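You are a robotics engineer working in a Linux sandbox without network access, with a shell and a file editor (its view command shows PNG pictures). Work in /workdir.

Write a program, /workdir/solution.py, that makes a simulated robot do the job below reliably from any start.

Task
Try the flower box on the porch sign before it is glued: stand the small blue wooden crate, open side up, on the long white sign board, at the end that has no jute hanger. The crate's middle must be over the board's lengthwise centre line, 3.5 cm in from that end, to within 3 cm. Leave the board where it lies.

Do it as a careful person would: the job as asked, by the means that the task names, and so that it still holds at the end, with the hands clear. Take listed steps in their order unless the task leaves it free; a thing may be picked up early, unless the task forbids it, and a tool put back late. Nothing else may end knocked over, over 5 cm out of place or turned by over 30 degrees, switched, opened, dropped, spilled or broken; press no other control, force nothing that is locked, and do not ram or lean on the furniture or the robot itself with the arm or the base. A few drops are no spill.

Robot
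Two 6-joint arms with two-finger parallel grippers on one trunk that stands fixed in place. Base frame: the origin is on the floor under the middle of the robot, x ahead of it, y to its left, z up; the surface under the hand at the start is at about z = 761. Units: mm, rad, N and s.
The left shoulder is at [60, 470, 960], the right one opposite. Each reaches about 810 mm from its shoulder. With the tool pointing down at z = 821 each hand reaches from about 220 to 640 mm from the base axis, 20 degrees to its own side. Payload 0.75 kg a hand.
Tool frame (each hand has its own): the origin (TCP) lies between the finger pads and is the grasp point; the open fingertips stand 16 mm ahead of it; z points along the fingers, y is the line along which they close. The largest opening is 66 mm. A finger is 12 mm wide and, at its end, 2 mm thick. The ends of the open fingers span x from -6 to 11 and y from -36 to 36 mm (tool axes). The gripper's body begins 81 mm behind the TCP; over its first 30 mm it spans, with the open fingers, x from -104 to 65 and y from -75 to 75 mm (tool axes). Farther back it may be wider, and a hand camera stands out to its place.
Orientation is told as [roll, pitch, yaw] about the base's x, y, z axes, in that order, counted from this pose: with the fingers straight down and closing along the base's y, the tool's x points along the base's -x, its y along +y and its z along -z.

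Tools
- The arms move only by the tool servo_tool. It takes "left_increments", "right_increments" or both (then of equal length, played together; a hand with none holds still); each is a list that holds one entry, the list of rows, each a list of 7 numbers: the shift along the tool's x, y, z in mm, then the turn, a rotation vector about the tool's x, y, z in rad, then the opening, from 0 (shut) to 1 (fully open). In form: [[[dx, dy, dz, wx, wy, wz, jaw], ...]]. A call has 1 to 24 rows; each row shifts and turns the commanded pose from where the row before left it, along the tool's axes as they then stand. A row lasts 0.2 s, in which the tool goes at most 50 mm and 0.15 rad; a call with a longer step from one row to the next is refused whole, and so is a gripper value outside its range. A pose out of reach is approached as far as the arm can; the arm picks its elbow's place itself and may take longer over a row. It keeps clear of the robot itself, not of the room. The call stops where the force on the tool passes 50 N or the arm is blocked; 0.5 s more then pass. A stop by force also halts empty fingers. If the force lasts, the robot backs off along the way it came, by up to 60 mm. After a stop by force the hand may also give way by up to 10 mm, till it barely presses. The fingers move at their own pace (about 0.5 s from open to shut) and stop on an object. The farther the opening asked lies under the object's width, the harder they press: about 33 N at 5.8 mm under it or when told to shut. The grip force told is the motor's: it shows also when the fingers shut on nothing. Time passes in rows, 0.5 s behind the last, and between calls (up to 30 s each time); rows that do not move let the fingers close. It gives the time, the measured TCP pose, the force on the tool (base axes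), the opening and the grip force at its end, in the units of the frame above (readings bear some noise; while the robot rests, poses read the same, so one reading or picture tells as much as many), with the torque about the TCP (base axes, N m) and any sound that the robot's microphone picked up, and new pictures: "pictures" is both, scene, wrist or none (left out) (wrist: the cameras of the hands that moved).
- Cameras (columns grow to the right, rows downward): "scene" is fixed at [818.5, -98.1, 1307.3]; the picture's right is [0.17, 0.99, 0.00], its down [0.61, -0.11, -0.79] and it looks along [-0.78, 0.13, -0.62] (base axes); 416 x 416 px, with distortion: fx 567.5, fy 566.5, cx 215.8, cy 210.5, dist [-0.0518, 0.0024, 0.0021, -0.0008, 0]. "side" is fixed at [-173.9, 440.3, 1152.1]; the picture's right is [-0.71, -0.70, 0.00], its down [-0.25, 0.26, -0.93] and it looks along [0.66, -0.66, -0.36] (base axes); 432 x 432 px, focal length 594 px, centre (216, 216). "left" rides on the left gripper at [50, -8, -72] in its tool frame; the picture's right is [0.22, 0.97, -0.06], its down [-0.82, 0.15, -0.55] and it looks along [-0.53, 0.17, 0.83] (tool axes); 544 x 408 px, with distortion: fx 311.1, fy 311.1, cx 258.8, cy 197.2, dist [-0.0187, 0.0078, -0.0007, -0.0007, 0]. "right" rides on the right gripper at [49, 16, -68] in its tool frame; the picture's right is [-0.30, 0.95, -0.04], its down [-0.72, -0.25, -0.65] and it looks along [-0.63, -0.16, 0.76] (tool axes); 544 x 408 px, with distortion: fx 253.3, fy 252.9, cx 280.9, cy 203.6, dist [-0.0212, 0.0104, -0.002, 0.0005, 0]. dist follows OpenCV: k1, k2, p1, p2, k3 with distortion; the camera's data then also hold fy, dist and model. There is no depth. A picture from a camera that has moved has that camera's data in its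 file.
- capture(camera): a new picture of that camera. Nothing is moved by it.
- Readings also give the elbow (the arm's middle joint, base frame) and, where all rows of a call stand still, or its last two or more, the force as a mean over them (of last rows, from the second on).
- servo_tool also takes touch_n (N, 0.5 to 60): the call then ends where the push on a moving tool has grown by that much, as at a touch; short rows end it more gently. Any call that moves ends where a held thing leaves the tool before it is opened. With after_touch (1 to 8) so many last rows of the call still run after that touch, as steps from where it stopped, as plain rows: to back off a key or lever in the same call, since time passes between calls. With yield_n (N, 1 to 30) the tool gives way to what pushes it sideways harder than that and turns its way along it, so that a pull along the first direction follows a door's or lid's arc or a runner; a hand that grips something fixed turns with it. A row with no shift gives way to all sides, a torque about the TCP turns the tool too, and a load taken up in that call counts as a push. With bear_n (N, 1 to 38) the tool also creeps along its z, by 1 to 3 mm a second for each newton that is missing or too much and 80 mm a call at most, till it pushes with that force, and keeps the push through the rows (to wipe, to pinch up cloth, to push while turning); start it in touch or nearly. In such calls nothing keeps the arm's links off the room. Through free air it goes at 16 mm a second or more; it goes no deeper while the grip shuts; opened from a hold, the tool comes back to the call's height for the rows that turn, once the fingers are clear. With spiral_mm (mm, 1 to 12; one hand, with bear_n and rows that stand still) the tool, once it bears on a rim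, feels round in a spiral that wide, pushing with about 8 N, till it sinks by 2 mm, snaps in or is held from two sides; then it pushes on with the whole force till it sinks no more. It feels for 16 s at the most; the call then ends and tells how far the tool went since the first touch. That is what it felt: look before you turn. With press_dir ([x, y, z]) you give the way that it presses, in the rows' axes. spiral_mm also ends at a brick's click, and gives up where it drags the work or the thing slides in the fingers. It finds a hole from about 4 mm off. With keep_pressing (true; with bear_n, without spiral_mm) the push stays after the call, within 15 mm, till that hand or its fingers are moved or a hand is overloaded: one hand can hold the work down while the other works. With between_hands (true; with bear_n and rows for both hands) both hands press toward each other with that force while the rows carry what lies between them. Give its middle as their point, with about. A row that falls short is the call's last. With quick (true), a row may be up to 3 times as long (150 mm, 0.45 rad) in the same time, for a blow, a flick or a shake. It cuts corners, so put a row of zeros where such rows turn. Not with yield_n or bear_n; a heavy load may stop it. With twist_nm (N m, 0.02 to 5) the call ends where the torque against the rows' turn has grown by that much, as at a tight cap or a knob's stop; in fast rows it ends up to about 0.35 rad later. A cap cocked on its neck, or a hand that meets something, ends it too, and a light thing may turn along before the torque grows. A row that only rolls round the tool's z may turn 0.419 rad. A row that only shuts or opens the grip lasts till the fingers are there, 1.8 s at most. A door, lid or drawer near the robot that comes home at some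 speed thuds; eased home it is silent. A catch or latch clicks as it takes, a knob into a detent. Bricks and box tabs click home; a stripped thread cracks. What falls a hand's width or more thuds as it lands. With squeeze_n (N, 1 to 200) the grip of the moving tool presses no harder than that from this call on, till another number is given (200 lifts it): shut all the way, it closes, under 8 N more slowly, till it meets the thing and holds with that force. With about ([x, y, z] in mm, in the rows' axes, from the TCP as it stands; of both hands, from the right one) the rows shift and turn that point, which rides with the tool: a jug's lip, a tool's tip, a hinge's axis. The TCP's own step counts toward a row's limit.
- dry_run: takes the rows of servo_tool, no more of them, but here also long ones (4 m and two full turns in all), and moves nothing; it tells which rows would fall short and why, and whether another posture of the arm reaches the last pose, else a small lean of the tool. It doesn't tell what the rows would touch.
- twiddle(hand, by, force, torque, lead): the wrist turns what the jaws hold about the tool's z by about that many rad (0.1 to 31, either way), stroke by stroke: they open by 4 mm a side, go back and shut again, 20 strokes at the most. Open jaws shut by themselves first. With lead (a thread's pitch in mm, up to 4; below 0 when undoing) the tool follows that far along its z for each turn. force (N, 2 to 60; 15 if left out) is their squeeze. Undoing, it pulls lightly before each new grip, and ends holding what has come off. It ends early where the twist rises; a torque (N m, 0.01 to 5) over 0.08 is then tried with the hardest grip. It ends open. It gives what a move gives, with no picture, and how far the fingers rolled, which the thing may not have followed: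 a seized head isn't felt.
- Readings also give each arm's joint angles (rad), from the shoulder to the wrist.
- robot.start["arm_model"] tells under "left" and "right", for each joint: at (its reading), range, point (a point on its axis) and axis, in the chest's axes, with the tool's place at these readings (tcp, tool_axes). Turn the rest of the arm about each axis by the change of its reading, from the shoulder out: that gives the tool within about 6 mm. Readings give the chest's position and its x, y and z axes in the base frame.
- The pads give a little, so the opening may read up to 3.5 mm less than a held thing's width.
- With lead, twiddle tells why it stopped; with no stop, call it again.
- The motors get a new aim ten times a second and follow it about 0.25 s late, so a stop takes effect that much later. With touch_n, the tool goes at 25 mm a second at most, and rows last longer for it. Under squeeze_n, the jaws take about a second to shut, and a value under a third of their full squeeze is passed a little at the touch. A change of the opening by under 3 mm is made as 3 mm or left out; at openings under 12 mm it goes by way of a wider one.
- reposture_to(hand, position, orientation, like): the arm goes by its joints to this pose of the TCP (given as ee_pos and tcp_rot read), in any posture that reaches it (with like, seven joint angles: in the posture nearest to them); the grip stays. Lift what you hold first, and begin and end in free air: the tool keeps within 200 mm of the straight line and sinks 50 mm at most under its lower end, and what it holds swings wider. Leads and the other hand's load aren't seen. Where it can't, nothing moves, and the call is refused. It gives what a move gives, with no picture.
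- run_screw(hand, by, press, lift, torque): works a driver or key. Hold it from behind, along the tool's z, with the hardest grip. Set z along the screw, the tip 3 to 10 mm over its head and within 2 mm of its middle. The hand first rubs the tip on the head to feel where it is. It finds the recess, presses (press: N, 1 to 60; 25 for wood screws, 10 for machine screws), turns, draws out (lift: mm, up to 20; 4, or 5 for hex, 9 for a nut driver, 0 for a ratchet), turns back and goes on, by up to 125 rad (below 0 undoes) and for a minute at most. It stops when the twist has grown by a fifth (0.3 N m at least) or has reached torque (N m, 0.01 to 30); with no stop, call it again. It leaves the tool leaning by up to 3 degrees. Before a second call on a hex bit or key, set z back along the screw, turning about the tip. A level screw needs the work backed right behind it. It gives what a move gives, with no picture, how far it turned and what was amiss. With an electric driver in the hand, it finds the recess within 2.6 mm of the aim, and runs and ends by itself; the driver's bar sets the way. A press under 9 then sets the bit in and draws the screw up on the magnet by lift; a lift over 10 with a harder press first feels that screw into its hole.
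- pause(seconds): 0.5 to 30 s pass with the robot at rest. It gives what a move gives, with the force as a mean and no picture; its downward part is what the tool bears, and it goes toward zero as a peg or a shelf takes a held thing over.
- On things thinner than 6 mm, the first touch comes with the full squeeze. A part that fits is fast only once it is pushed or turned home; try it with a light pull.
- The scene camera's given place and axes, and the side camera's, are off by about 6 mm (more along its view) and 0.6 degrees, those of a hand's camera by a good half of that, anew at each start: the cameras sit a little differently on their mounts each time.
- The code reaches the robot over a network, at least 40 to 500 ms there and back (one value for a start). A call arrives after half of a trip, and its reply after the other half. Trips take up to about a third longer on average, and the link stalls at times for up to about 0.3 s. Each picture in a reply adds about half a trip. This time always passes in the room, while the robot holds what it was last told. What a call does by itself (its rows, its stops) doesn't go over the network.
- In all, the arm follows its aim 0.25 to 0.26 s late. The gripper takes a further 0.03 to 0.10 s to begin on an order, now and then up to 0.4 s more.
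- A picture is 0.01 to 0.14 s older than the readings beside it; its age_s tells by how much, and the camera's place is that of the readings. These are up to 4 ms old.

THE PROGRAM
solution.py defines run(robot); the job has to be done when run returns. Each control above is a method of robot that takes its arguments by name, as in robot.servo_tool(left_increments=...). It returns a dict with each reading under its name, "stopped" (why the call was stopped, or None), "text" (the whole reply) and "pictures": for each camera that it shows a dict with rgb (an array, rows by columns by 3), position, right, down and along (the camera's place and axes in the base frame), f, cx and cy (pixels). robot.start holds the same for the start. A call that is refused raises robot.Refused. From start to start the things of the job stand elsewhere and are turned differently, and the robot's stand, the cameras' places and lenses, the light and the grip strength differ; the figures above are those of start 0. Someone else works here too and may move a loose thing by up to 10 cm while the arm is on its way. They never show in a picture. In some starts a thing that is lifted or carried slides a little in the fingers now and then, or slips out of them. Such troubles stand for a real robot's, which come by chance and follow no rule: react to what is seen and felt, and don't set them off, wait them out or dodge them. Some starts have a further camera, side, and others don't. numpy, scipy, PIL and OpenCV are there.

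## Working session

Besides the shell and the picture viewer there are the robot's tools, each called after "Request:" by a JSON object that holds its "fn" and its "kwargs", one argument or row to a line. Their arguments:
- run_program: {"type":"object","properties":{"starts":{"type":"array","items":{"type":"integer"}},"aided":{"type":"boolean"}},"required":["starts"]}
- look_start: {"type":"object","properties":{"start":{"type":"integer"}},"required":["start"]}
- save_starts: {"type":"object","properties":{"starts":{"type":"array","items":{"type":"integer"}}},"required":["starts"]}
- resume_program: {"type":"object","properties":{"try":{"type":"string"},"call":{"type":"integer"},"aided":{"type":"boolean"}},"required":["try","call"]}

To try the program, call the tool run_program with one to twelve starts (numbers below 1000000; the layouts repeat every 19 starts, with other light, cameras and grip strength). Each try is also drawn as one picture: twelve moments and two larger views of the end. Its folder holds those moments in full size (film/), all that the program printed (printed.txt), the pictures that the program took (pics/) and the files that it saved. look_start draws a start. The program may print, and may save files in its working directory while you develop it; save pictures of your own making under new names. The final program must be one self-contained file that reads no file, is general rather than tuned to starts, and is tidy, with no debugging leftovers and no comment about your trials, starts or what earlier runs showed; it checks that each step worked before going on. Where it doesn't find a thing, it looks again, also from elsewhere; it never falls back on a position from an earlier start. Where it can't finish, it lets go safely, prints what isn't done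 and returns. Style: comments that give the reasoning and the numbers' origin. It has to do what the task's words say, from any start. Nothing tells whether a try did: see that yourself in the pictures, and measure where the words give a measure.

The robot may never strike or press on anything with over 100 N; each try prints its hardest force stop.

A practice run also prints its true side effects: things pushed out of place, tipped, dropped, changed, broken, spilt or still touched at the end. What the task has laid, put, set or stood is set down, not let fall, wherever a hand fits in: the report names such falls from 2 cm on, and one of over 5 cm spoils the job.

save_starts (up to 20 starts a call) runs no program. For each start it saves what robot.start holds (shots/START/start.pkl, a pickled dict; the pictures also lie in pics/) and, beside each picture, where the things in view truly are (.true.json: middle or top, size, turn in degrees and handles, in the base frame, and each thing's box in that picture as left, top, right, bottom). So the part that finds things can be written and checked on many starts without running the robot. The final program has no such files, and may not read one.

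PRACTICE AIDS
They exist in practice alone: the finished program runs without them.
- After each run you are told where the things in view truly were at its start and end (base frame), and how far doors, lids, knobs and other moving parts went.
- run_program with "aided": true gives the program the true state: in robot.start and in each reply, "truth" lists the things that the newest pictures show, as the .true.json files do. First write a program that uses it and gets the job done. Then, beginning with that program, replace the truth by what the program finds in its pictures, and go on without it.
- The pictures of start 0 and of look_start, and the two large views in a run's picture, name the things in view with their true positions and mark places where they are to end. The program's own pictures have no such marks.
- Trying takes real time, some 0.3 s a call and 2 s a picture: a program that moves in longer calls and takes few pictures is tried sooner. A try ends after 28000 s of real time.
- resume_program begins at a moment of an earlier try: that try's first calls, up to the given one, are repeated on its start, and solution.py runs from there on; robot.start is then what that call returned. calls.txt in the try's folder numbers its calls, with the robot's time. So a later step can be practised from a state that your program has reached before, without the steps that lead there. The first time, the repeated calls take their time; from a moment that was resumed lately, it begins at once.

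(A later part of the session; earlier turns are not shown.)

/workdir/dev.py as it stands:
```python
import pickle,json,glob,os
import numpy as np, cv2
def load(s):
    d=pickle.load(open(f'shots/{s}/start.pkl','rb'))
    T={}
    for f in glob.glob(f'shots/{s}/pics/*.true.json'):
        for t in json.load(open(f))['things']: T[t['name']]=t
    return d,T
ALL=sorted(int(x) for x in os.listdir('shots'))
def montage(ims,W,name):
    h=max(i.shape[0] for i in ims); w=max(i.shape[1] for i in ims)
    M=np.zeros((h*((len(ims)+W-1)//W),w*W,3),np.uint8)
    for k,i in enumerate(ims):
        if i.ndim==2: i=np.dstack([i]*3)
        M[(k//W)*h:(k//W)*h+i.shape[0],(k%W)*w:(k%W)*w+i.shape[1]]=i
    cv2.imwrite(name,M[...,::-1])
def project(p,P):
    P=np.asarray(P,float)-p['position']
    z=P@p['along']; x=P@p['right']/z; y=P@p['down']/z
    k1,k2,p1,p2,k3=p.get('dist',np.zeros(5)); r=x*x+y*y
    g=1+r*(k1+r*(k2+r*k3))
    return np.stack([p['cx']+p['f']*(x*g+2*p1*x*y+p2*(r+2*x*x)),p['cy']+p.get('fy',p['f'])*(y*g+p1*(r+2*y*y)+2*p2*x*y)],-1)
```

View /workdir/v.png

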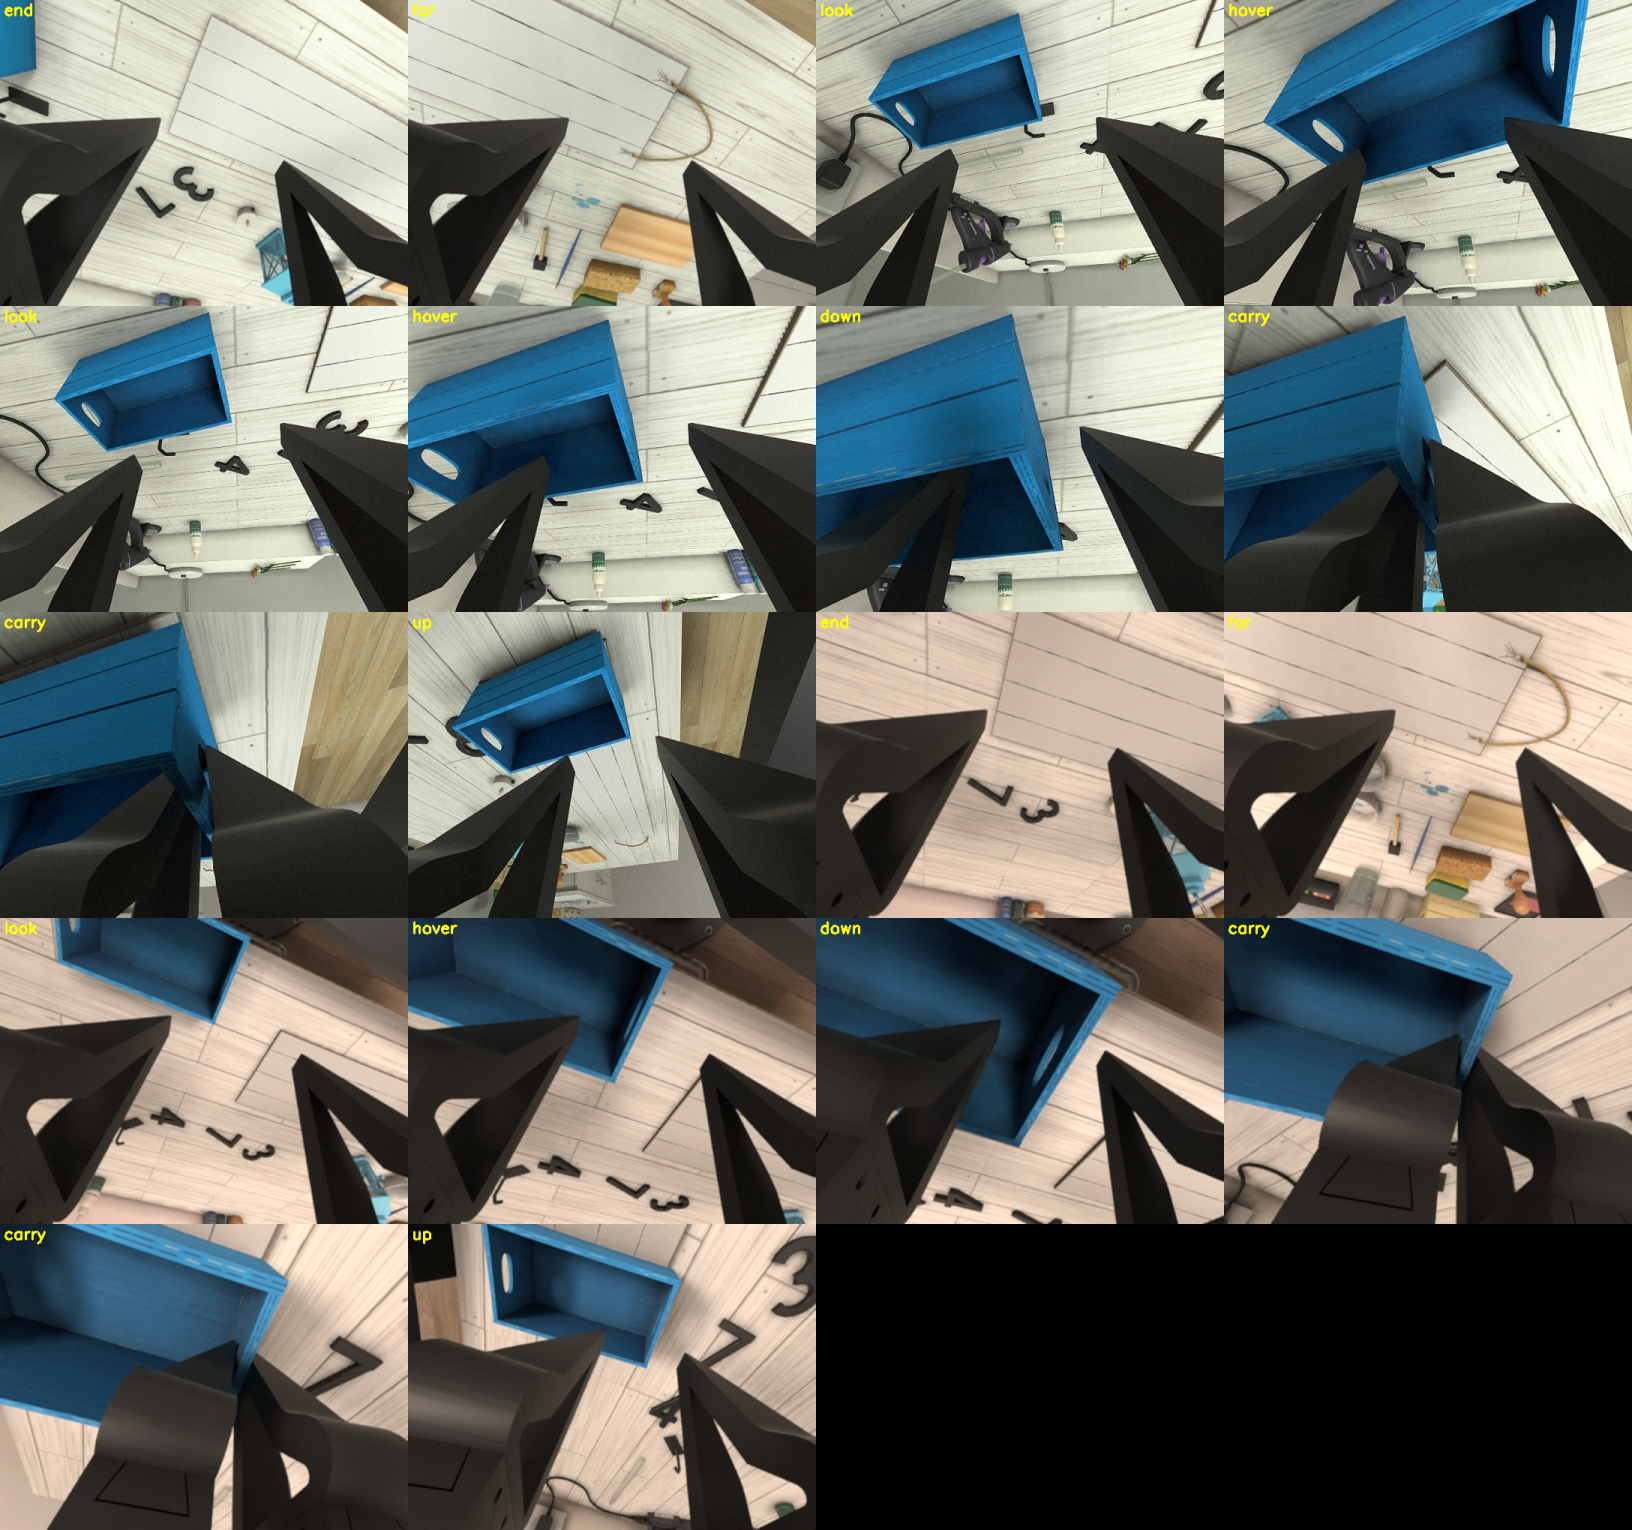

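```bash
cd /workdir; mkdir -p parts; cat > parts/a_vision.py <<'E'
"""Stand the blue crate on the sign board, at the end without the jute hanger.

The crate is wider than the jaws open, so it is pinched by one wall. It is
carried low and set down across the board, where all of its floor is borne.
Lengths are in mm, angles in rad and places in the base frame.
"""
import copy
import itertools
from collections import namedtuple

import cv2
import numpy as np
from scipy import ndimage
from scipy.optimize import least_squares
from scipy.spatial.transform import Rotation

# Nominal sizes of the things; the fits allow for some percent more or less.
CRATE = np.array([150.0, 80.0, 71.0])   # length, width, height
WALL = 5.0
BOARD_LENGTH, BOARD_WIDTH, BOARD_THICKNESS = 610.0, 150.0, 5.0
GROOVE_PITCH = 41.5     # three grooves run along the board, one on its centre line
TABLE_Z = 761.0         # only a first guess: the stand's height varies by 10 mm
INSET = 35.0            # from the board's end to the crate's middle, as asked

UP = np.array([0.0, 0.0, 1.0])
TOOL_DOWN = np.diag([-1.0, 1.0, -1.0])  # tool axes at roll = pitch = yaw = 0

# A crate's place is the middle of its underside and the heading of its long
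# side; a board end's is the middle of its top edge and the heading inward.
Place = namedtuple("Place", "at yaw")


class GiveUp(Exception):
    """The job can't be finished; the text says what is missing."""


def turn(vector):
    return Rotation.from_rotvec(vector).as_matrix()


def heading(yaw):
    return np.array([np.cos(yaw), np.sin(yaw), 0.0])


def wrap(angle, period=2 * np.pi):
    return (angle + period / 2) % period - period / 2


def gap(a, b):
    """Level distance between two points."""
    return float(np.hypot(*(a - b)[:2]))


# ----------------------------------------------------------------- pictures

class View:
    """A picture, its camera, and its pixels sorted into blue, light and neither.

    What is neither may be the black robot in front of something, so it counts
    as unseen. `tcp` is given for a hand's camera, whose true pose is off from
    its reading mainly by a turn about that point.
    """

    def __init__(self, picture, tcp=None):
        self.rgb = np.asarray(picture["rgb"], np.float32)
        self.position = np.array(picture["position"], float)
        self.axes = np.array([picture[k] for k in ("right", "down", "along")], float)
        self.matrix = np.array([[picture["f"], 0, picture["cx"]],
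                                [0, picture.get("fy", picture["f"]), picture["cy"]],
                                [0, 0, 1]], float)
        self.dist = np.array(picture.get("dist", np.zeros(5)), float)
        self.on_hand = tcp is not None
        self.pivot = tcp if self.on_hand else self.position
        self.error = np.zeros(3)

        # The crate's paint reflects next to no red, whatever the colour cast;
        # the paler lantern reflects about half as much red as blue.
        smooth = cv2.GaussianBlur(self.rgb, (0, 0), 0.7)
        cool = smooth[..., 1:].max(axis=2)
        self.blue = ndimage.binary_opening(cool - smooth[..., 0] > 0.5 * cool + 6)
        # The table is the brightest large thing in any picture.
        red = smooth[..., 0]
        self.light = ~self.blue & (red > 0.5 * np.percentile(red[~self.blue], 90))

    def corrected(self, error, shift):
        """The same picture with its camera turned about the pivot and shifted."""
        view, rotation = copy.copy(self), turn(error)
        view.position = self.pivot + rotation @ (self.position - self.pivot) + shift
        view.axes = self.axes @ rotation.T
        view.error = self.error + error
        return view

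    def rays(self, rows, columns):
        """Unit rays through pixels, in the camera's own axes."""
        if len(rows) == 0:
            return np.zeros((0, 3))
        pixels = np.stack([columns, rows], axis=1).astype(float)[:, None]
        flat = cv2.undistortPoints(pixels, self.matrix, self.dist)[:, 0]
        rays = np.column_stack([flat, np.ones(len(flat))])
        return rays / np.linalg.norm(rays, axis=1, keepdims=True)

    def sample(self, image, points):
        """An image's values where a grid of points shows; zero out of view."""
        local = ((points - self.position) @ self.axes.T).astype(np.float32)
        depth = np.maximum(local[..., 2], 1e-3)
        # Clipped, since the distortion's polynomial folds back far outside.
        x, y = (np.clip(local[..., i] / depth, -1.6, 1.6) for i in (0, 1))
        k1, k2, p1, p2, k3 = map(float, self.dist)
        r2 = x * x + y * y
        radial = 1 + r2 * (k1 + r2 * (k2 + r2 * k3))
        x, y = (x * radial + 2 * p1 * x * y + p2 * (r2 + 2 * x * x),
                y * radial + p1 * (r2 + 2 * y * y) + 2 * p2 * x * y)
        (fx, _, cx), (_, fy, cy) = self.matrix[:2].tolist()
        return cv2.remap(image.astype(np.float32), fx * x + cx, fy * y + cy, cv2.INTER_LINEAR)


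def level_grid(place, along, across):
    """Points of the level plane through a place: rows across, columns along."""
    return (place.at + along[None, :, None] * heading(place.yaw)
            + across[:, None, None] * heading(place.yaw + np.pi / 2))


# ---------------------------------------------------------------- the crate

def outside_crate(view, rays, crate, scale=1.0):
    """How many pixels each ray passes outside the crate's outline (< 0: inside).

    The outline is made of the edges between a face that is turned to the
    camera and one that isn't; each spans a plane with the camera.
    """
    axes, half = turn(UP * crate.yaw), CRATE * scale / 2
    eye = (view.position - crate.at) @ axes - UP * half[2]
    normals = []
    for (i, j), a, b in itertools.product(((0, 1), (0, 2), (1, 2)), (-1, 1), (-1, 1)):
        over_i, over_j = a * eye[i] - half[i], b * eye[j] - half[j]
        if (over_i > 0) != (over_j > 0):
            normal = np.zeros(3)
            normal[i], normal[j] = a * abs(over_j), b * abs(over_i)
            normals.append(normal / np.hypot(over_i, over_j))
    if not normals:
        return np.full(len(rays), -view.matrix[0, 0])
    return (rays @ (view.axes @ axes @ np.transpose(normals))).max(axis=1) * view.matrix[0, 0]


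class BluePatches:
    """The blue patches of one view, for comparing with a supposed crate."""

    STRIDE = 4      # areas are counted on every fourth row and column

    def __init__(self, view):
        self.view = view
        self.labels = ndimage.label(view.blue)[0]
        height, width = view.blue.shape
        rows, columns = np.mgrid[2:height:self.STRIDE, 2:width:self.STRIDE].reshape(2, -1)
        self.rays = view.rays(rows, columns)
        self.label, self.light = self.labels[rows, columns], view.light[rows, columns]

    def guesses(self, z):
        """Where a crate at height z would stand to be one of the largest patches."""
        areas = np.bincount(self.label)
        for label in np.argsort(-areas[1:])[:3] + 1:
            if areas[label] >= 25:
                ray = self.rays[self.label == label].mean(axis=0) @ self.view.axes
                if ray[2] < -0.1:
                    reach = (z + CRATE[2] / 2 - self.view.position[2]) / ray[2]
                    yield self.view.position + reach * ray - UP * CRATE[2] / 2

    def overlap(self, crate, view=None, scale=1.0):
        """Samples that speak for and against this crate, and the patches it meets."""
        inside = outside_crate(view or self.view, self.rays, crate, scale) < 0
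        met = np.unique(self.label[inside & (self.label > 0)])
        own = np.isin(self.label, met)
        return (own & inside).sum(), (own & ~inside).sum() + (self.light & inside).sum(), met

    def outline(self, labels):
        """Rays to these patches' outline, and which of them border on something light.

        The others may be where the robot or the frame cuts the crate off.
        """
        mask = ndimage.binary_fill_holes(np.isin(self.labels, labels))
        rows, columns = np.nonzero(mask & ~ndimage.binary_erosion(mask))
        pick = np.linspace(0, len(rows) - 1, min(len(rows), 200)).astype(int)
        rows, columns = rows[pick], columns[pick]
        by_light = ndimage.maximum_filter(self.view.light & ~mask, 7)
        return self.view.rays(rows, columns), by_light[rows, columns]


def fit_crate(patches, guess, z_sigma):
    """Fit the crate to its outlines in several views, and each camera with it.

    Returns its place, the corrected views, and the share of pixels that agree.
    Spreads of the cameras' errors, as the robot's data give them: 0.6 degrees
    and 6 mm for a fixed one, about 3 degrees for a hand's. A hand's camera
    gets next to no shift, so the place comes out as that hand's readings need it.
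    """
    outlines = [p.outline(p.overlap(guess)[2]) for p in patches]
    sigma = [200, 200, z_sigma, 2, 0.02]      # x, y, z, yaw, size
    for p in patches:                         # turn, shift, blur of the edge in pixels
        sigma += [0.05] * 3 + [1] * 3 + [0.7] if p.view.on_hand else [0.008] * 3 + [6] * 3 + [0.7]
    sigma = np.array(sigma)

    def unpack(x):
        x = x * sigma
        cameras = x[5:].reshape(-1, 7)
        views = [p.view.corrected(c[:3], c[3:6]) for p, c in zip(patches, cameras)]
        return Place(guess.at + x[:3], guess.yaw + x[3]), 1 + x[4], views, cameras[:, 6]

    def residuals(x, soft):
        crate, scale, views, blurs = unpack(x)
        parts = [x]
        for view, blur, (rays, by_light) in zip(views, blurs, outlines):
            # The outermost blue pixels lie about one pixel inside the true edge.
            miss = outside_crate(view, rays, crate, scale) + 1 + blur
            miss = np.where(by_light, miss, np.maximum(miss, 0)) / soft
            # Cauchy loss, so that the grip holes or a blue neighbour hardly pull.
            parts.append(np.sign(miss) * np.sqrt(np.log1p(miss * miss)))
        return np.concatenate(parts)

    x = np.zeros(len(sigma))
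    for soft in (20, 6, 2):
        x = least_squares(residuals, x, args=(soft,), max_nfev=25, ftol=1e-4).x
    crate, scale, views, _ = unpack(x)
    counts = [p.overlap(crate, v, scale)[:2] for p, v in zip(patches, views)]
    return crate, views, agreement(counts)


def agreement(counts):
    """Mean share of agreeing samples; views that show little of the crate count less."""
    good, bad = np.array(counts, float).T
    weight = np.minimum(good + bad, 150)
    return (weight * good / np.maximum(good + bad, 1)).sum() / max(weight.sum(), 60)


def find_crate(views, z, z_sigma=6.0):
    """The upright crate near height z and the views corrected by it, or None."""
    patches = [BluePatches(view) for view in views]
    guesses = [Place(at, yaw) for p in patches for at in p.guesses(z)
               for yaw in np.arange(12) * np.pi / 12]
    guesses.sort(key=lambda g: -agreement([p.overlap(g)[:2] for p in patches]))
    fits = []
    for guess in guesses[:4]:
        fits.append(fit_crate(patches, guess, z_sigma))
        if fits[-1][2] > 0.92:
            break
    # A true fit misses only the grip holes and a blurred edge; the lantern's
    # open frame fills far less of a crate's outline.
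    best = max(fits, key=lambda fit: fit[2], default=None)
    find_crate.last = best and best[2]  #DEV
    return best[:2] if best and best[2] > 0.75 else None


def rim_contrast(view, crate):
    """How much brighter the rim is than the opening within it; 1 for a closed face."""
    along, across = np.arange(-74.0, 75), np.arange(-39.0, 40)
    points = level_grid(Place(crate.at + UP * CRATE[2], crate.yaw), along, across)
    inward = np.minimum(CRATE[0] / 2 - abs(along)[None], CRATE[1] / 2 - abs(across)[:, None])
    seen = view.sample(view.blue, points) > 0.99
    value = view.sample(view.rgb.max(axis=2), points)
    rim, opening = value[seen & (inward < WALL)], value[seen & (inward > 2 * WALL)]
    if len(rim) < 200 or len(opening) < 2000:
        return None
    return np.median(rim) / np.percentile(opening, 25)


# ---------------------------------------------------------------- the board

CELL = 1.5      # mm per cell of a top view, about one pixel of a fixed camera


def cells(length):
    return int(round(length / CELL))


def top_view(view, place, half_length, half_width):
    """Log brightness of a level plane, and where something light is seen on it."""
    along, across = (np.arange(-cells(h), cells(h) + 1) * CELL for h in (half_length, half_width))
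    points = level_grid(place, along, across)
    grey = view.sample(view.rgb.mean(axis=2), points)
    # Grooves and the board's dark edge are narrow; what is wider is in the way.
    hidden = ndimage.binary_opening(~view.light, np.ones((7, 7))) | view.blue
    seen = ndimage.binary_erosion(~hidden, iterations=4)
    return np.log(grey + 10), (view.sample(seen, points) > 0.99).astype(np.float32)


def board_pattern(grey, seen, length):
    """For each cell of a top view, how like the board's centre line it is.

    The table is as white as the board, but grained. The measure is the log of
    the three grooves' depth over the roughness of the four slats, averaged
    over `length` along the rows to get rid of the pictures' grain.
    """
    def shifted(image, by):
        return np.roll(image, -cells(by), axis=0)

    def across(image, width):
        return cv2.dilate(image, np.ones((cells(width) | 1, 1), np.uint8))

    window = (cells(length) | 1, 1)
    seen = seen * shifted(seen, 4.5)
    share = cv2.blur(seen, window, borderType=cv2.BORDER_CONSTANT)
    rise = cv2.blur((shifted(grey, 4.5) - grey) * seen, window, borderType=cv2.BORDER_CONSTANT)
    rise /= np.maximum(share, 0.3)
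    groove = np.log(np.clip(np.minimum(rise, -shifted(rise, -4.5)), 0.002, 0.12))
    outer = across(groove, 6)
    depth = (groove + shifted(outer, GROOVE_PITCH) + shifted(outer, -GROOVE_PITCH)) / 3
    slat = (1, cells(18) | 1)
    rough = cv2.blur(abs(rise - cv2.medianBlur(cv2.blur(rise, slat), 3)), slat)
    middles = [m - 2.25 for m in (-58, -21, 21, 58)]    # `rise` is centred 2.25 further
    rough = np.sqrt(sum(shifted(rough, m) ** 2 for m in middles) / 4)
    in_view = -across(-share, 2 * GROOVE_PITCH + 10) > 0.5
    return np.where(in_view, depth - np.log(rough + 0.002), np.nan)


def find_centre_line(view, z):
    """The place on the board's centre line where its pattern is clearest, or None."""
    middle, half = Place(np.array([400.0, 150.0, z]), 0.0), 630     # all that the arms reach
    grey, seen = top_view(view, middle, half / 2, half)
    if not seen.any():
        return None
    spots = cv2.convexHull(cv2.findNonZero(seen))[:, 0]
    centre = np.array([cells(half / 2), cells(half)])

    def best_at(yaw):
        rotation = turn(-UP * yaw)[:2, :2]
        turned = spots @ rotation.T
        corner = turned.min(axis=0) - cells(30)
        size = (turned.max(axis=0) + cells(30) - corner).astype(int).tolist()
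        warp = np.column_stack([rotation, -corner])
        pattern = board_pattern(cv2.warpAffine(grey, warp, size),
                                np.floor(cv2.warpAffine(seen, warp, size) + 0.01), 110)
        pattern = ndimage.uniform_filter(np.nan_to_num(pattern, nan=-1), (3, cells(20)))
        row, column = np.unravel_index(pattern.argmax(), pattern.shape)
        offset = (rotation.T @ (corner + [column, row]) - centre) * CELL
        return pattern[row, column], Place(middle.at + [*offset, 0], yaw)

    coarse = max(map(best_at, np.radians(np.arange(0, 180, 3.0))), key=lambda b: b[0])[1]
    score, line = max(map(best_at, coarse.yaw + np.radians(np.arange(-2, 2.1, 0.5))),
                      key=lambda b: b[0])
    find_centre_line.last = score  #DEV
    return line if score > 0.7 else None


def find_ends(view, line):
    """The board's ends that a view shows: edges across it at which its pattern stops."""
    ends = []
    for yaw in (line.yaw, line.yaw + np.pi):
        grey, seen = top_view(view, Place(line.at, yaw), BOARD_LENGTH, 105)
        middle, start = cells(105), cells(BOARD_LENGTH)
        band = board_pattern(grey, seen, 50)[middle - cells(9):middle + cells(9) + 1]
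        pattern = np.fmax.reduce(band, axis=0)

        slats = slice(middle - cells(68), middle + cells(68) + 1)
        both = (np.roll(seen, 1, axis=1) * np.roll(seen, -1, axis=1))[slats]
        step = (np.roll(grey, -1, axis=1) - np.roll(grey, 1, axis=1))[slats] * both
        edge = abs(cv2.blur(step, (1, 5))).sum(axis=0) / np.maximum(both.sum(axis=0), cells(70))
        noise = np.median(edge[start - cells(40):start + cells(40)]) + 0.001

        inside, beyond = np.roll(pattern, -cells(30)), np.roll(pattern, cells(36))
        likely = ((edge == ndimage.maximum_filter1d(edge, 3)) & (edge > 2.5 * noise)
                  & (inside > 0.7) & (beyond < np.minimum(inside - 0.7, 1.0)))
        likely[start + cells(30):] = False
        if not likely.any():
            continue
        # The board's dark end face has two edges; the inner one is its top's.
        strongest = np.argmax(edge * likely)
        strong = np.flatnonzero(likely & (edge > 0.5 * edge[strongest]))
        column = strong[strong < strongest + cells(22)].max()
        near = np.nan_to_num(band[:, column + cells(28):column + cells(70)]).sum(axis=1)
        aside = (ndimage.uniform_filter1d(near, 3).argmax() - cells(9)) * CELL
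        ends.append(Place(line.at + (column - start) * CELL * heading(yaw)
                          + aside * heading(yaw + np.pi / 2), wrap(yaw)))
        find_ends.last = (edge[column] / noise, inside[column], beyond[column])  #DEV
    return ends


def jute_area(view, end):
    """Square millimetres of tan just beyond a board end, or None if that is hidden.

    The hanger is a 4 mm cord that loops out about 55 mm; it is much yellower
    than the table round it.
    """
    points = level_grid(end, np.arange(-70.0, -12), np.arange(-70.0, 70))
    red, _, blue = np.moveaxis(view.sample(cv2.GaussianBlur(view.rgb, (0, 0), 0.7), points), 2, 0)
    light = view.sample(view.light, points) > 0.5
    if light.mean() < 0.6:
        return None
    warmth = np.log((red + 5) / (blue + 5))
    return int((light & (warmth > np.median(warmth[light]) + 0.2)).sum())
E
cat > t2.py <<'E'
from dev import *
import sys,time; sys.path.insert(0,'parts')
from a_vision import *
np.set_printoptions(precision=1,suppress=True)
rows={}
for s in ALL:
    d,T=load(s); c=T['small crate']; C=np.array([*c['centre'][:2],c['foot_top_z'][0]])
    V={k:View(p,np.array(d[k+'_ee_pos']) if k in('left','right') else None) for k,p in d['pictures'].items()}
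    for names in (('scene',),('scene','side'),('scene','right')):
        t=time.time(); r=find_crate([V[n] for n in names],761); t=time.time()-t
        if r is None: print(s,names,'none',find_crate.last); continue
        e=[*(r[0].at-C),np.degrees(wrap(r[0].yaw-np.radians(c['yaw']),np.pi)),find_crate.last*100,t,rim_contrast(r[1][0],r[0]) or 9]
        rows.setdefault(names,[]).append(e)
        if np.hypot(*e[:2])>18 or abs(e[3])>3 or e[4]<88: print(s,names,np.array(e))
for k,v in rows.items(): v=np.array(v); print(k,len(v),'mean',v.mean(0),'sd',v.std(0),'min',v.min(0),'max',v.max(0))
E
cat > t3.py <<'E'
from dev import *
import sys,time; sys.path.insert(0,'parts')
from a_vision import *
np.set_printoptions(precision=1,suppress=True)
rows={}; miss={}
for s in ALL:
    d,T=load(s); g=np.array(T['sign board foot end']['top']); b=np.array(T['sign board']['centre'])
    u=b-g;u[2]=0;u/=np.linalg.norm(u); v=np.array([-u[1],u[0],0]); E=g-40*u; yaw=np.arctan2(u[1],u[0])
    for k in('scene','side','left','right'):
        V=View(d['pictures'][k],np.array(d[k+'_ee_pos']) if k in('left','right') else None)
        t=time.time(); l=find_centre_line(V,g[2]); t=time.time()-t
        if l is None: miss.setdefault(k+' noline',[]).append(f'{s}:{find_centre_line.last:.1f}'); continue
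        if abs((l.at-E)@v)>25: print(s,k,'BADLINE',round((l.at-E)@v),round(np.degrees(wrap(l.yaw-yaw,np.pi))),round(find_centre_line.last,2))
        ends=find_ends(V,l)
        if not any(heading(e.yaw)@u>0 for e in ends): miss.setdefault(k+' noend',[]).append(s)
        for e in ends:
            near=heading(e.yaw)@u>0; R=E if near else E+610*u
            x=np.array([(e.at-R)@u,(e.at-R)@v,np.degrees(wrap(e.yaw-yaw,np.pi)),find_centre_line.last,t,*find_ends.last,jute_area(V,e) or 0])
            if near: rows.setdefault(k,[]).append(x)
            if np.hypot(*x[:2])>(22 if near else 45) or (x[-1]>60)==near: print(s,k,'near' if near else 'far',x)
for k,v in rows.items(): v=np.array(v); print(k,len(v),'mean',v.mean(0),'sd',v.std(0)[:3],'min',v.min(0),'max',v.max(0))
for k,v in miss.items(): print(k,*v)
E
export OMP_NUM_THREADS=1; python3 t2.py > o2.txt 2>&1 & python3 t3.py > o3.txt 2>&1; wait; tail -25 o2.txt; tail -50 o3.txt
```

```text
20 ('scene',) [-17.4 -13.3  -6.6   0.7  98.7   0.    2.4]
29 ('scene',) [-17.2  13.7  -0.2  -0.3  99.5   0.    2.5]
1016 ('scene',) [-14.8  12.6   5.2  -0.5  98.8   0.    2.3]
('scene',) 59 mean [-0.9 -0.   0.1 -0.1 98.9  0.   2.4] sd [7.5 6.3 5.  0.7 1.5 0.  0.5] min [-17.4 -13.3  -8.1  -2.1  91.3   0.    1.4] max [ 16.4  13.7   8.9   2.1 100.    0.1   3.9]
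('scene', 'side') 59 mean [-0.5 -0.5  0.4 -0.1 98.3  0.1  2.4] sd [4.2 3.8 3.8 0.5 1.3 0.  0.5] min [-13.1  -8.9  -7.2  -1.5  94.3   0.1   1.5] max [ 10.4   9.9   8.2   1.1 100.    0.3   3.9]
('scene', 'right') 59 mean [ 0.1 -0.5  1.1 -0.  99.   0.1  2.5] sd [4.8 4.9 3.8 0.7 0.9 0.1 0.5] min [-12.6 -13.9  -7.6  -2.2  95.2   0.1   1.5] max [  9.4   8.    8.9   1.6 100.    0.3   4. ]
20 side far [-99.    4.9   1.4   1.9   1.1   2.7   1.7  -0.3   0. ]
21 scene far [11.2 -2.8  0.9  1.9  1.1  8.7  1.2 -0.6  0. ]
23 right BADLINE -122 85 0.85
24 right BADLINE -129 90 0.8
26 right BADLINE -91 -83 0.72
27 right BADLINE -134 72 0.79
28 scene far [18.1 10.6  0.2  1.6  0.8 13.4  1.  -2.   0. ]
28 left BADLINE -79 83 1.18
29 scene near [17.  17.9 -1.6  2.3  0.8 14.   2.3 -0.5  0. ]
29 right BADLINE -25 37 0.76
30 right BADLINE -112 -87 0.94
31 left BADLINE -45 1 0.93
31 left near [330.  -42.3   1.1   0.9   0.3   3.9   1.1  -2.1   0. ]
32 side far [-2.4 13.1 -0.6  2.2  1.4  5.8  1.1 -0.2  0. ]
33 right BADLINE -211 5 0.77
36 scene far [-5.7 10.6 -0.8  1.8  1.1 19.3  1.1 -0.5  0. ]
36 right BADLINE -203 88 0.83
37 right BADLINE -178 4 0.87
37 right far [-824.  -177.2    4.4    0.9    0.3    3.9    1.     0.2    0. ]
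38 scene BADLINE 77 -89 1.16
38 scene near [-46.7  82.5 -89.    1.2   0.4   4.3   1.1   0.1   0. ]
38 right BADLINE -70 6 0.92
1002 scene near [ 23.9 -11.3  -0.7   2.1   1.3  82.4   2.3  -1.1   0. ]
1003 right near [-26.   -7.3   0.2   1.4   0.4  83.8   1.8  -0.4   0. ]
1004 scene far [-10.6   9.8   1.5   1.9   0.8   8.8   1.1  -0.4   0. ]
1004 right BADLINE -92 -82 0.84
1005 scene far [ 3.8 17.4  0.2  1.8  1.3 11.7  0.7 -1.   0. ]
1006 left BADLINE -123 -82 0.79
1008 right BADLINE -115 84 1.11
1010 scene far [-1.1  1.7  0.5  2.   0.7 12.1  1.4 -0.5  0. ]
1011 side BADLINE -30 41 0.95
1011 right BADLINE -125 84 0.76
1012 side near [25.4 13.3 -0.7  2.6  0.8 15.2  2.5  0.   0. ]
1013 left BADLINE -27 -3 2.48
1013 left near [ 24.6 -20.2  -3.4   2.5   0.5  26.3   2.4  -0.6   0. ]
1013 right BADLINE -117 -88 1.18
1016 scene near [17.1 20.3  0.7  1.2  0.5 25.6  1.9 -0.6  0. ]
1016 right BADLINE -90 85 0.84
1018 scene far [ 9.  -1.   0.5  1.7  1.   8.7  1.1 -0.4  0. ]
1020 side BADLINE -36 0 1.67
1020 side near [  2.4 -37.1  -0.1   1.7   0.7  39.1   1.   -0.7   0. ]
scene 49 mean [ 2.1  3.7 -2.3  2.1  0.7 49.1  2.1 -0.5  0. ] sd [10.3 13.8 12.6] min [-46.7 -13.3 -89.    1.2   0.3   4.3   1.   -2.    0. ] max [ 23.9  82.5   3.    2.6   1.3 216.3   2.8   0.4   0. ]
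side 46 mean [ 0.8  3.7 -1.   2.1  0.6 44.5  2.1 -0.4  0. ] sd [6.8 8.2 1.2] min [-11.1 -37.1  -3.    1.3   0.3   2.6   0.8  -1.7   0. ] max [ 25.4  16.8   1.9   2.7   2.  168.2   2.7   0.1   0. ]
left 20 mean [18.8 -0.8 -0.6  2.   0.6 35.   2.  -0.9  0. ] sd [72.2 13.4  2.2] min [-16.1 -42.3  -3.7   0.9   0.3   3.9   1.1  -2.3   0. ] max [330.   16.6   5.    2.5   1.   65.8   2.4  -0.3   0. ]
right 5 mean [-61.3  -5.3  -2.3   1.6   0.5  87.6   1.9  -0.6   0. ] sd [107.4  12.1   2.2] min [-274.3  -27.5   -5.3    0.9    0.4    9.2    0.7   -0.9    0. ] max [  8.3   7.2   0.2   2.4   0.8 135.5   2.5  -0.1   0. ]
left noend 1 2 4 6 7 8 9 11 12 15 16 17 18 19 22 23 24 25 26 28 30 32 34 35 36 37 1001 1004 1005 1006 1007 1010 1011 1012 1015 1016 1018 1019 1020
right noend 1 2 4 6 10 14 17 18 19 23 24 26 27 29 30 33 35 36 37 38 1004 1006 1007 1008 1011 1013 1015 1016 1017 1019
scene noend 4 9 16 23 35 36 1004 1005 1006 1011
side noend 4 6 13 16 17 18 20 23 32 35 1004 1011 1013
right noline 5:0.5 7:0.5 8:0.5 9:0.5 11:0.7 12:0.7 13:0.7 15:0.7 16:0.7 20:0.5 21:0.6 25:0.7 28:0.6 31:0.7 32:0.6 1001:0.6 1002:0.6 1005:0.7 1009:0.6 1010:0.6 1012:0.5 1014:0.7 1018:0.7 1020:0.6
```

```bash
cd /workdir; cat > t4.py <<'E'
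from dev import *
import sys,time; sys.path.insert(0,'parts')
from a_vision import *
ims=[]
for a in sys.argv[1:]:
    s,k=a.split(':'); d,T=load(int(s)); g=np.array(T['sign board foot end']['top']); b=np.array(T['sign board']['centre'])
    u=b-g; yaw=np.arctan2(u[1],u[0])
    V=View(d['pictures'][k],np.array(d[k+'_ee_pos']) if k in('left','right') else None)
    grey,seen=top_view(V,Place(g+60*heading(yaw),yaw),230,130)
    im=np.dstack([np.exp(grey)-10]*3); im[...,1:]*=(0.6+0.4*seen[...,None]); im=np.ascontiguousarray(im.clip(0,255).astype(np.uint8))
    cv2.putText(im,a,(5,15),0,.5,(255,255,0),1); ims.append(im)
montage(ims,4,'v.png')
E
python3 t4.py 4:scene 9:scene 16:scene 38:scene 1020:side 6:side 13:side 18:side 1:left 2:left 7:left 31:left
```

```text
(no output)
```

View /workdir/v.png

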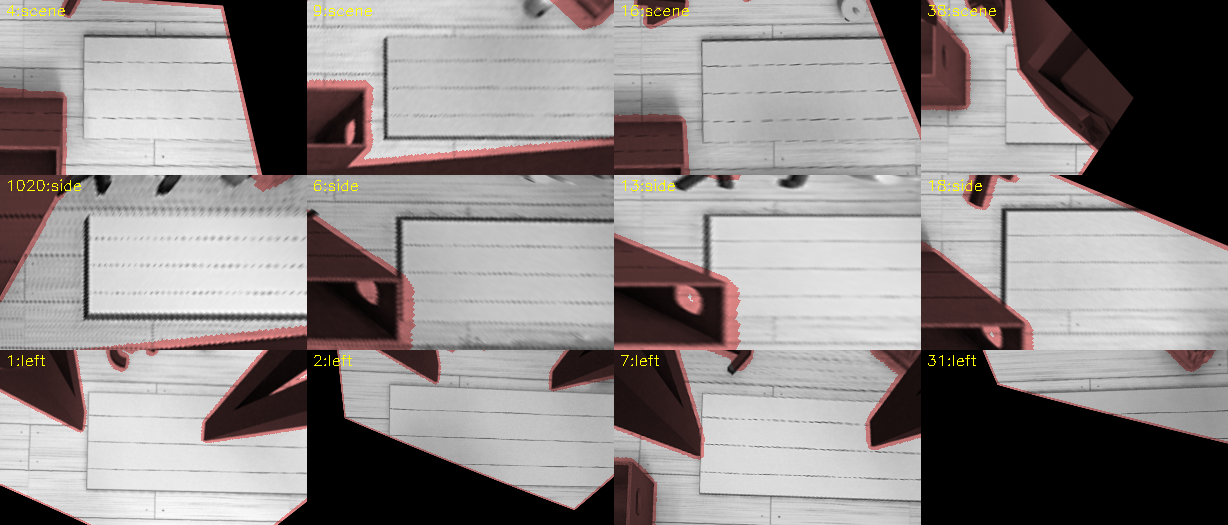

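```bash
cd /workdir; python3 - <<'E'
s=open('parts/a_vision.py').read()
s=s.replace('''    groove = np.log(np.clip(np.minimum(rise, -shifted(rise, -4.5)), 0.002, 0.12))
    outer = across(groove, 6)
    depth = (groove + shifted(outer, GROOVE_PITCH) + shifted(outer, -GROOVE_PITCH)) / 3
    slat = (1, cells(18) | 1)
    rough = cv2.blur(abs(rise - cv2.medianBlur(cv2.blur(rise, slat), 3)), slat)
''','''    groove = np.log(np.maximum(np.minimum(rise, -shifted(rise, -4.5)), 0.002))
    left, right = (shifted(across(groove, 6), side * GROOVE_PITCH) for side in (-1, 1))
    weakest = np.minimum(groove, np.minimum(left, right))
    deepest = np.maximum(groove, np.maximum(left, right))
    median = groove + left + right - weakest - deepest
    # A line over twice as dark as the others is the board's edge, not a groove.
    depth = (weakest + median) / 2 - 0.5 * np.maximum(deepest - median - 0.7, 0)
    slat = (1, cells(18) | 1)
    rough = cv2.blur(abs(rise - cv2.blur(rise, slat)), slat)
''')
a=s.index('def find_ends'); b=s.index('def jute_area')
s=s[:a]+'''def cross_edges(grey, seen):
    """For each column of a top view of the board, how strong an edge runs across it.

    The median over the rows ignores edges that cross only a part. A hand
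    camera's tilt skews the top view, so the edge may slant by a few degrees.
    """
    both = np.roll(seen, 1, axis=1) * np.roll(seen, -1, axis=1)
    step = abs(cv2.blur((np.roll(grey, -1, axis=1) - np.roll(grey, 1, axis=1)) * both, (1, 7)))
    step = np.where(both > 0, step, -1)
    rows, columns = np.indices(grey.shape)
    edges = []
    for slant in np.radians(np.arange(-4.5, 5, 1.5)):
        moved = columns + np.rint((rows - len(grey) / 2) * slant).astype(int)
        ranked = -np.sort(-step[rows, moved % grey.shape[1]], axis=0)
        count = (ranked >= 0).sum(axis=0)
        edges.append(np.where(count > cells(70), ranked[count // 2, columns[0]], 0))
    return np.max(edges, axis=0)


def find_ends(view, line):
    """The board's ends that a view shows: edges across it at which its pattern stops."""
    ends = []
    for yaw in (line.yaw, line.yaw + np.pi):
        grey, seen = top_view(view, Place(line.at, yaw), BOARD_LENGTH, 105)
        middle, start = cells(105), cells(BOARD_LENGTH)
        band = board_pattern(grey, seen, 50)[middle - cells(9):middle + cells(9) + 1]
        pattern = np.fmax.reduce(band, axis=0)
        inside, beyond = np.roll(pattern, -cells(30)), np.roll(pattern, cells(36))

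        slats = slice(middle - cells(68), middle + cells(68) + 1)
        edge = cross_edges(grey[slats], seen[slats])
        edge /= np.median(edge[start - cells(40):start + cells(40)]) + 0.001
        # Where the table beyond is hidden, only a very plain edge will do.
        stops = np.where(np.isnan(beyond), edge > 6, (edge > 3) & (beyond < inside - 0.7))
        likely = (edge == ndimage.maximum_filter1d(edge, 3)) & (inside > 0.7) & stops
        likely[start + cells(30):] = False
        if not likely.any():
            continue
        # The board's dark end face has two edges; the inner one is its top's.
        strongest = np.argmax(edge * likely)
        strong = np.flatnonzero(likely & (edge > 0.5 * edge[strongest]))
        column = strong[strong < strongest + cells(22)].max()
        near = np.nan_to_num(band[:, column + cells(28):column + cells(70)]).sum(axis=1)
        aside = (ndimage.uniform_filter1d(near, 3).argmax() - cells(9)) * CELL
        ends.append(Place(line.at + (column - start) * CELL * heading(yaw)
                          + aside * heading(yaw + np.pi / 2), wrap(yaw)))
        find_ends.last[id(ends[-1])] = (edge[column], inside[column], np.nan_to_num(beyond[column]))  #DEV
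    return ends
find_ends.last = {}  #DEV


'''+s[b:]
s=s.replace('score > 0.7 else None','score > 1.0 else None')
open('parts/a_vision.py','w').write(s)
t=open('t3.py').read().replace('*find_ends.last,','*find_ends.last[id(e)],').replace("for s in ALL:","for s in ALL[int(sys.argv[1])::2]:").replace("or (x[-1]>60)==near","or (x[-1]>60 and near)")
open('t3.py','w').write(t)
E
export OMP_NUM_THREADS=1; python3 t3.py 0 > o2.txt 2>&1 & python3 t3.py 1 > o3.txt 2>&1; wait; tail -25 o2.txt; tail -25 o3.txt
```

```text
6 side near [16.9 14.6  1.1  2.   0.9 72.   2.1  0.   0. ]
20 side far [-80.6   4.   -1.1   1.9   0.9   3.6   1.3  -2.3   0. ]
1002 scene near [ 22.4 -11.2  -0.7   2.    1.2 176.1   2.2  -2.5   0. ]
1016 scene near [17.1 20.3  0.7  1.   0.5 31.6  2.2 -1.3  0. ]
1020 side BADLINE -36 0 1.5
1020 side near [  2.4 -37.2   0.4   1.5   0.7 117.    0.9  -0.9   0. ]
scene 29 mean [ 3.7  3.6 -0.4  2.2  0.6 98.5  2.4 -1.6  0. ] sd [7.1 7.4 0.8] min [ -5.4 -11.2  -2.5   1.    0.3  17.3   1.8  -2.5   0. ] max [ 22.4  20.3   1.3   2.7   1.2 232.7   3.    0.    0. ]
side 27 mean [  0.4   3.9  -0.5   2.1   0.5 102.9   2.3  -1.2   0. ] sd [6.3 9.8 0.9] min [ -9.9 -37.2  -2.2   1.3   0.3  13.4   0.9  -2.1   0. ] max [ 16.9  16.8   1.3   2.6   1.2 332.8   2.8   0.    0. ]
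left 11 mean [ 1.9  7.2 -0.4  2.   0.4 51.5  2.4 -1.4  0. ] sd [9.9 6.6 2.3] min [-14.6  -5.8  -3.2   1.4   0.3  27.3   2.1  -2.8   0. ] max [ 15.2  16.    3.5   2.3   0.5 107.4   2.9   0.    0. ]
right 2 mean [  6.5   5.    0.7   1.9   0.4 190.7   2.8  -0.8   0. ] sd [1.6 2.9 0.2] min [  4.9   2.    0.5   1.6   0.4 189.9   2.8  -1.7   0. ] max [  8.1   7.9   0.9   2.2   0.4 191.5   2.8   0.    0. ]
right noline 0:0.9 2:0.3 4:0.8 6:0.4 8:0.3 10:0.2 12:0.4 14:-0.0 16:0.3 18:0.4 20:0.2 24:0.0 26:0.2 28:0.5 30:0.4 32:0.5 34:0.8 36:0.4 38:0.8 1002:0.4 1004:0.2 1008:0.2 1010:0.3 1012:-0.1 1014:0.4 1016:0.5 1018:0.2 1020:0.2
left noend 2 4 6 12 16 18 22 30 32 34 36 1004 1010 1012 1016 1018 1020
side noend 4 20 32
left noline 28:1.0 1006:0.6
scene noline 38:0.6
1 scene near [ 20.9 -11.6  -0.1   1.5   1.  154.3   1.8  -2.3   0. ]
19 right near [ 18.5 -24.4   1.5   1.5   0.3 151.    2.5   0.    0. ]
29 scene near [16.7 16.  -0.1  2.2  0.5 16.9  2.3 -2.   0. ]
1003 right near [-24.5  -7.3   0.2   1.3   0.4 180.2   2.2  -1.4   0. ]
1007 right near [ 24.8 -20.   -3.5   2.4   0.4 156.3   3.1   0.    0. ]
1009 left far [-46.   15.5   1.4   2.    0.5  35.4   1.3   0.    0. ]
1013 left BADLINE -26 -2 2.51
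1013 left near [ 26.1 -22.   -2.4   2.5   0.6  70.    2.7  -2.    0. ]
scene 29 mean [ 2.1  1.4 -0.2  2.1  0.6 91.9  2.3 -1.5  0. ] sd [6.9 7.7 0.7] min [-13.  -13.7  -1.9   1.5   0.3  15.3   1.2  -3.3   0. ] max [ 20.9  17.    1.1   2.7   1.  367.4   3.1   0.    0. ]
side 26 mean [  1.6   3.6  -0.7   2.2   0.5 112.    2.4  -1.3   0. ] sd [6.6 5.2 1.2] min [-12.7 -10.2  -3.    1.4   0.2  11.    1.4  -2.1   0. ] max [ 12.5  12.9   1.8   2.8   1.2 288.    3.    0.    0. ]
left 16 mean [-1.5  0.9 -0.8  2.2  0.4 50.2  2.6 -1.3  0. ] sd [12.2  9.9  2.6] min [-20.8 -22.   -4.3   1.4   0.4  22.5   1.7  -2.3   0. ] max [26.1 16.9  5.   2.6  0.6 88.1  3.4  0.   0. ]
right 5 mean [  5.8 -10.2  -0.    1.9   0.4 148.4   2.7  -0.7   0. ] sd [17.  10.7  1.8] min [-24.5 -24.4  -3.5   1.3   0.3  34.6   2.2  -2.2   0. ] max [ 24.8   5.    1.5   2.4   0.4 220.1   3.1   0.    0. ]
right noline 1:0.4 5:-0.1 7:0.2 9:0.2 11:0.3 13:0.5 15:0.5 17:0.6 21:0.2 23:0.6 25:0.1 27:0.5 29:0.3 31:0.6 33:0.5 37:0.7 1001:0.5 1005:0.2 1009:0.2 1011:0.4 1013:0.6 1015:0.2 1017:0.4
left noline 9:0.7 31:0.9 37:0.6
side noend 13 17
left noend 15 17 19 23 25 35 1007 1011 1015 1019
side noline 1011:0.7
right noend 1019
```

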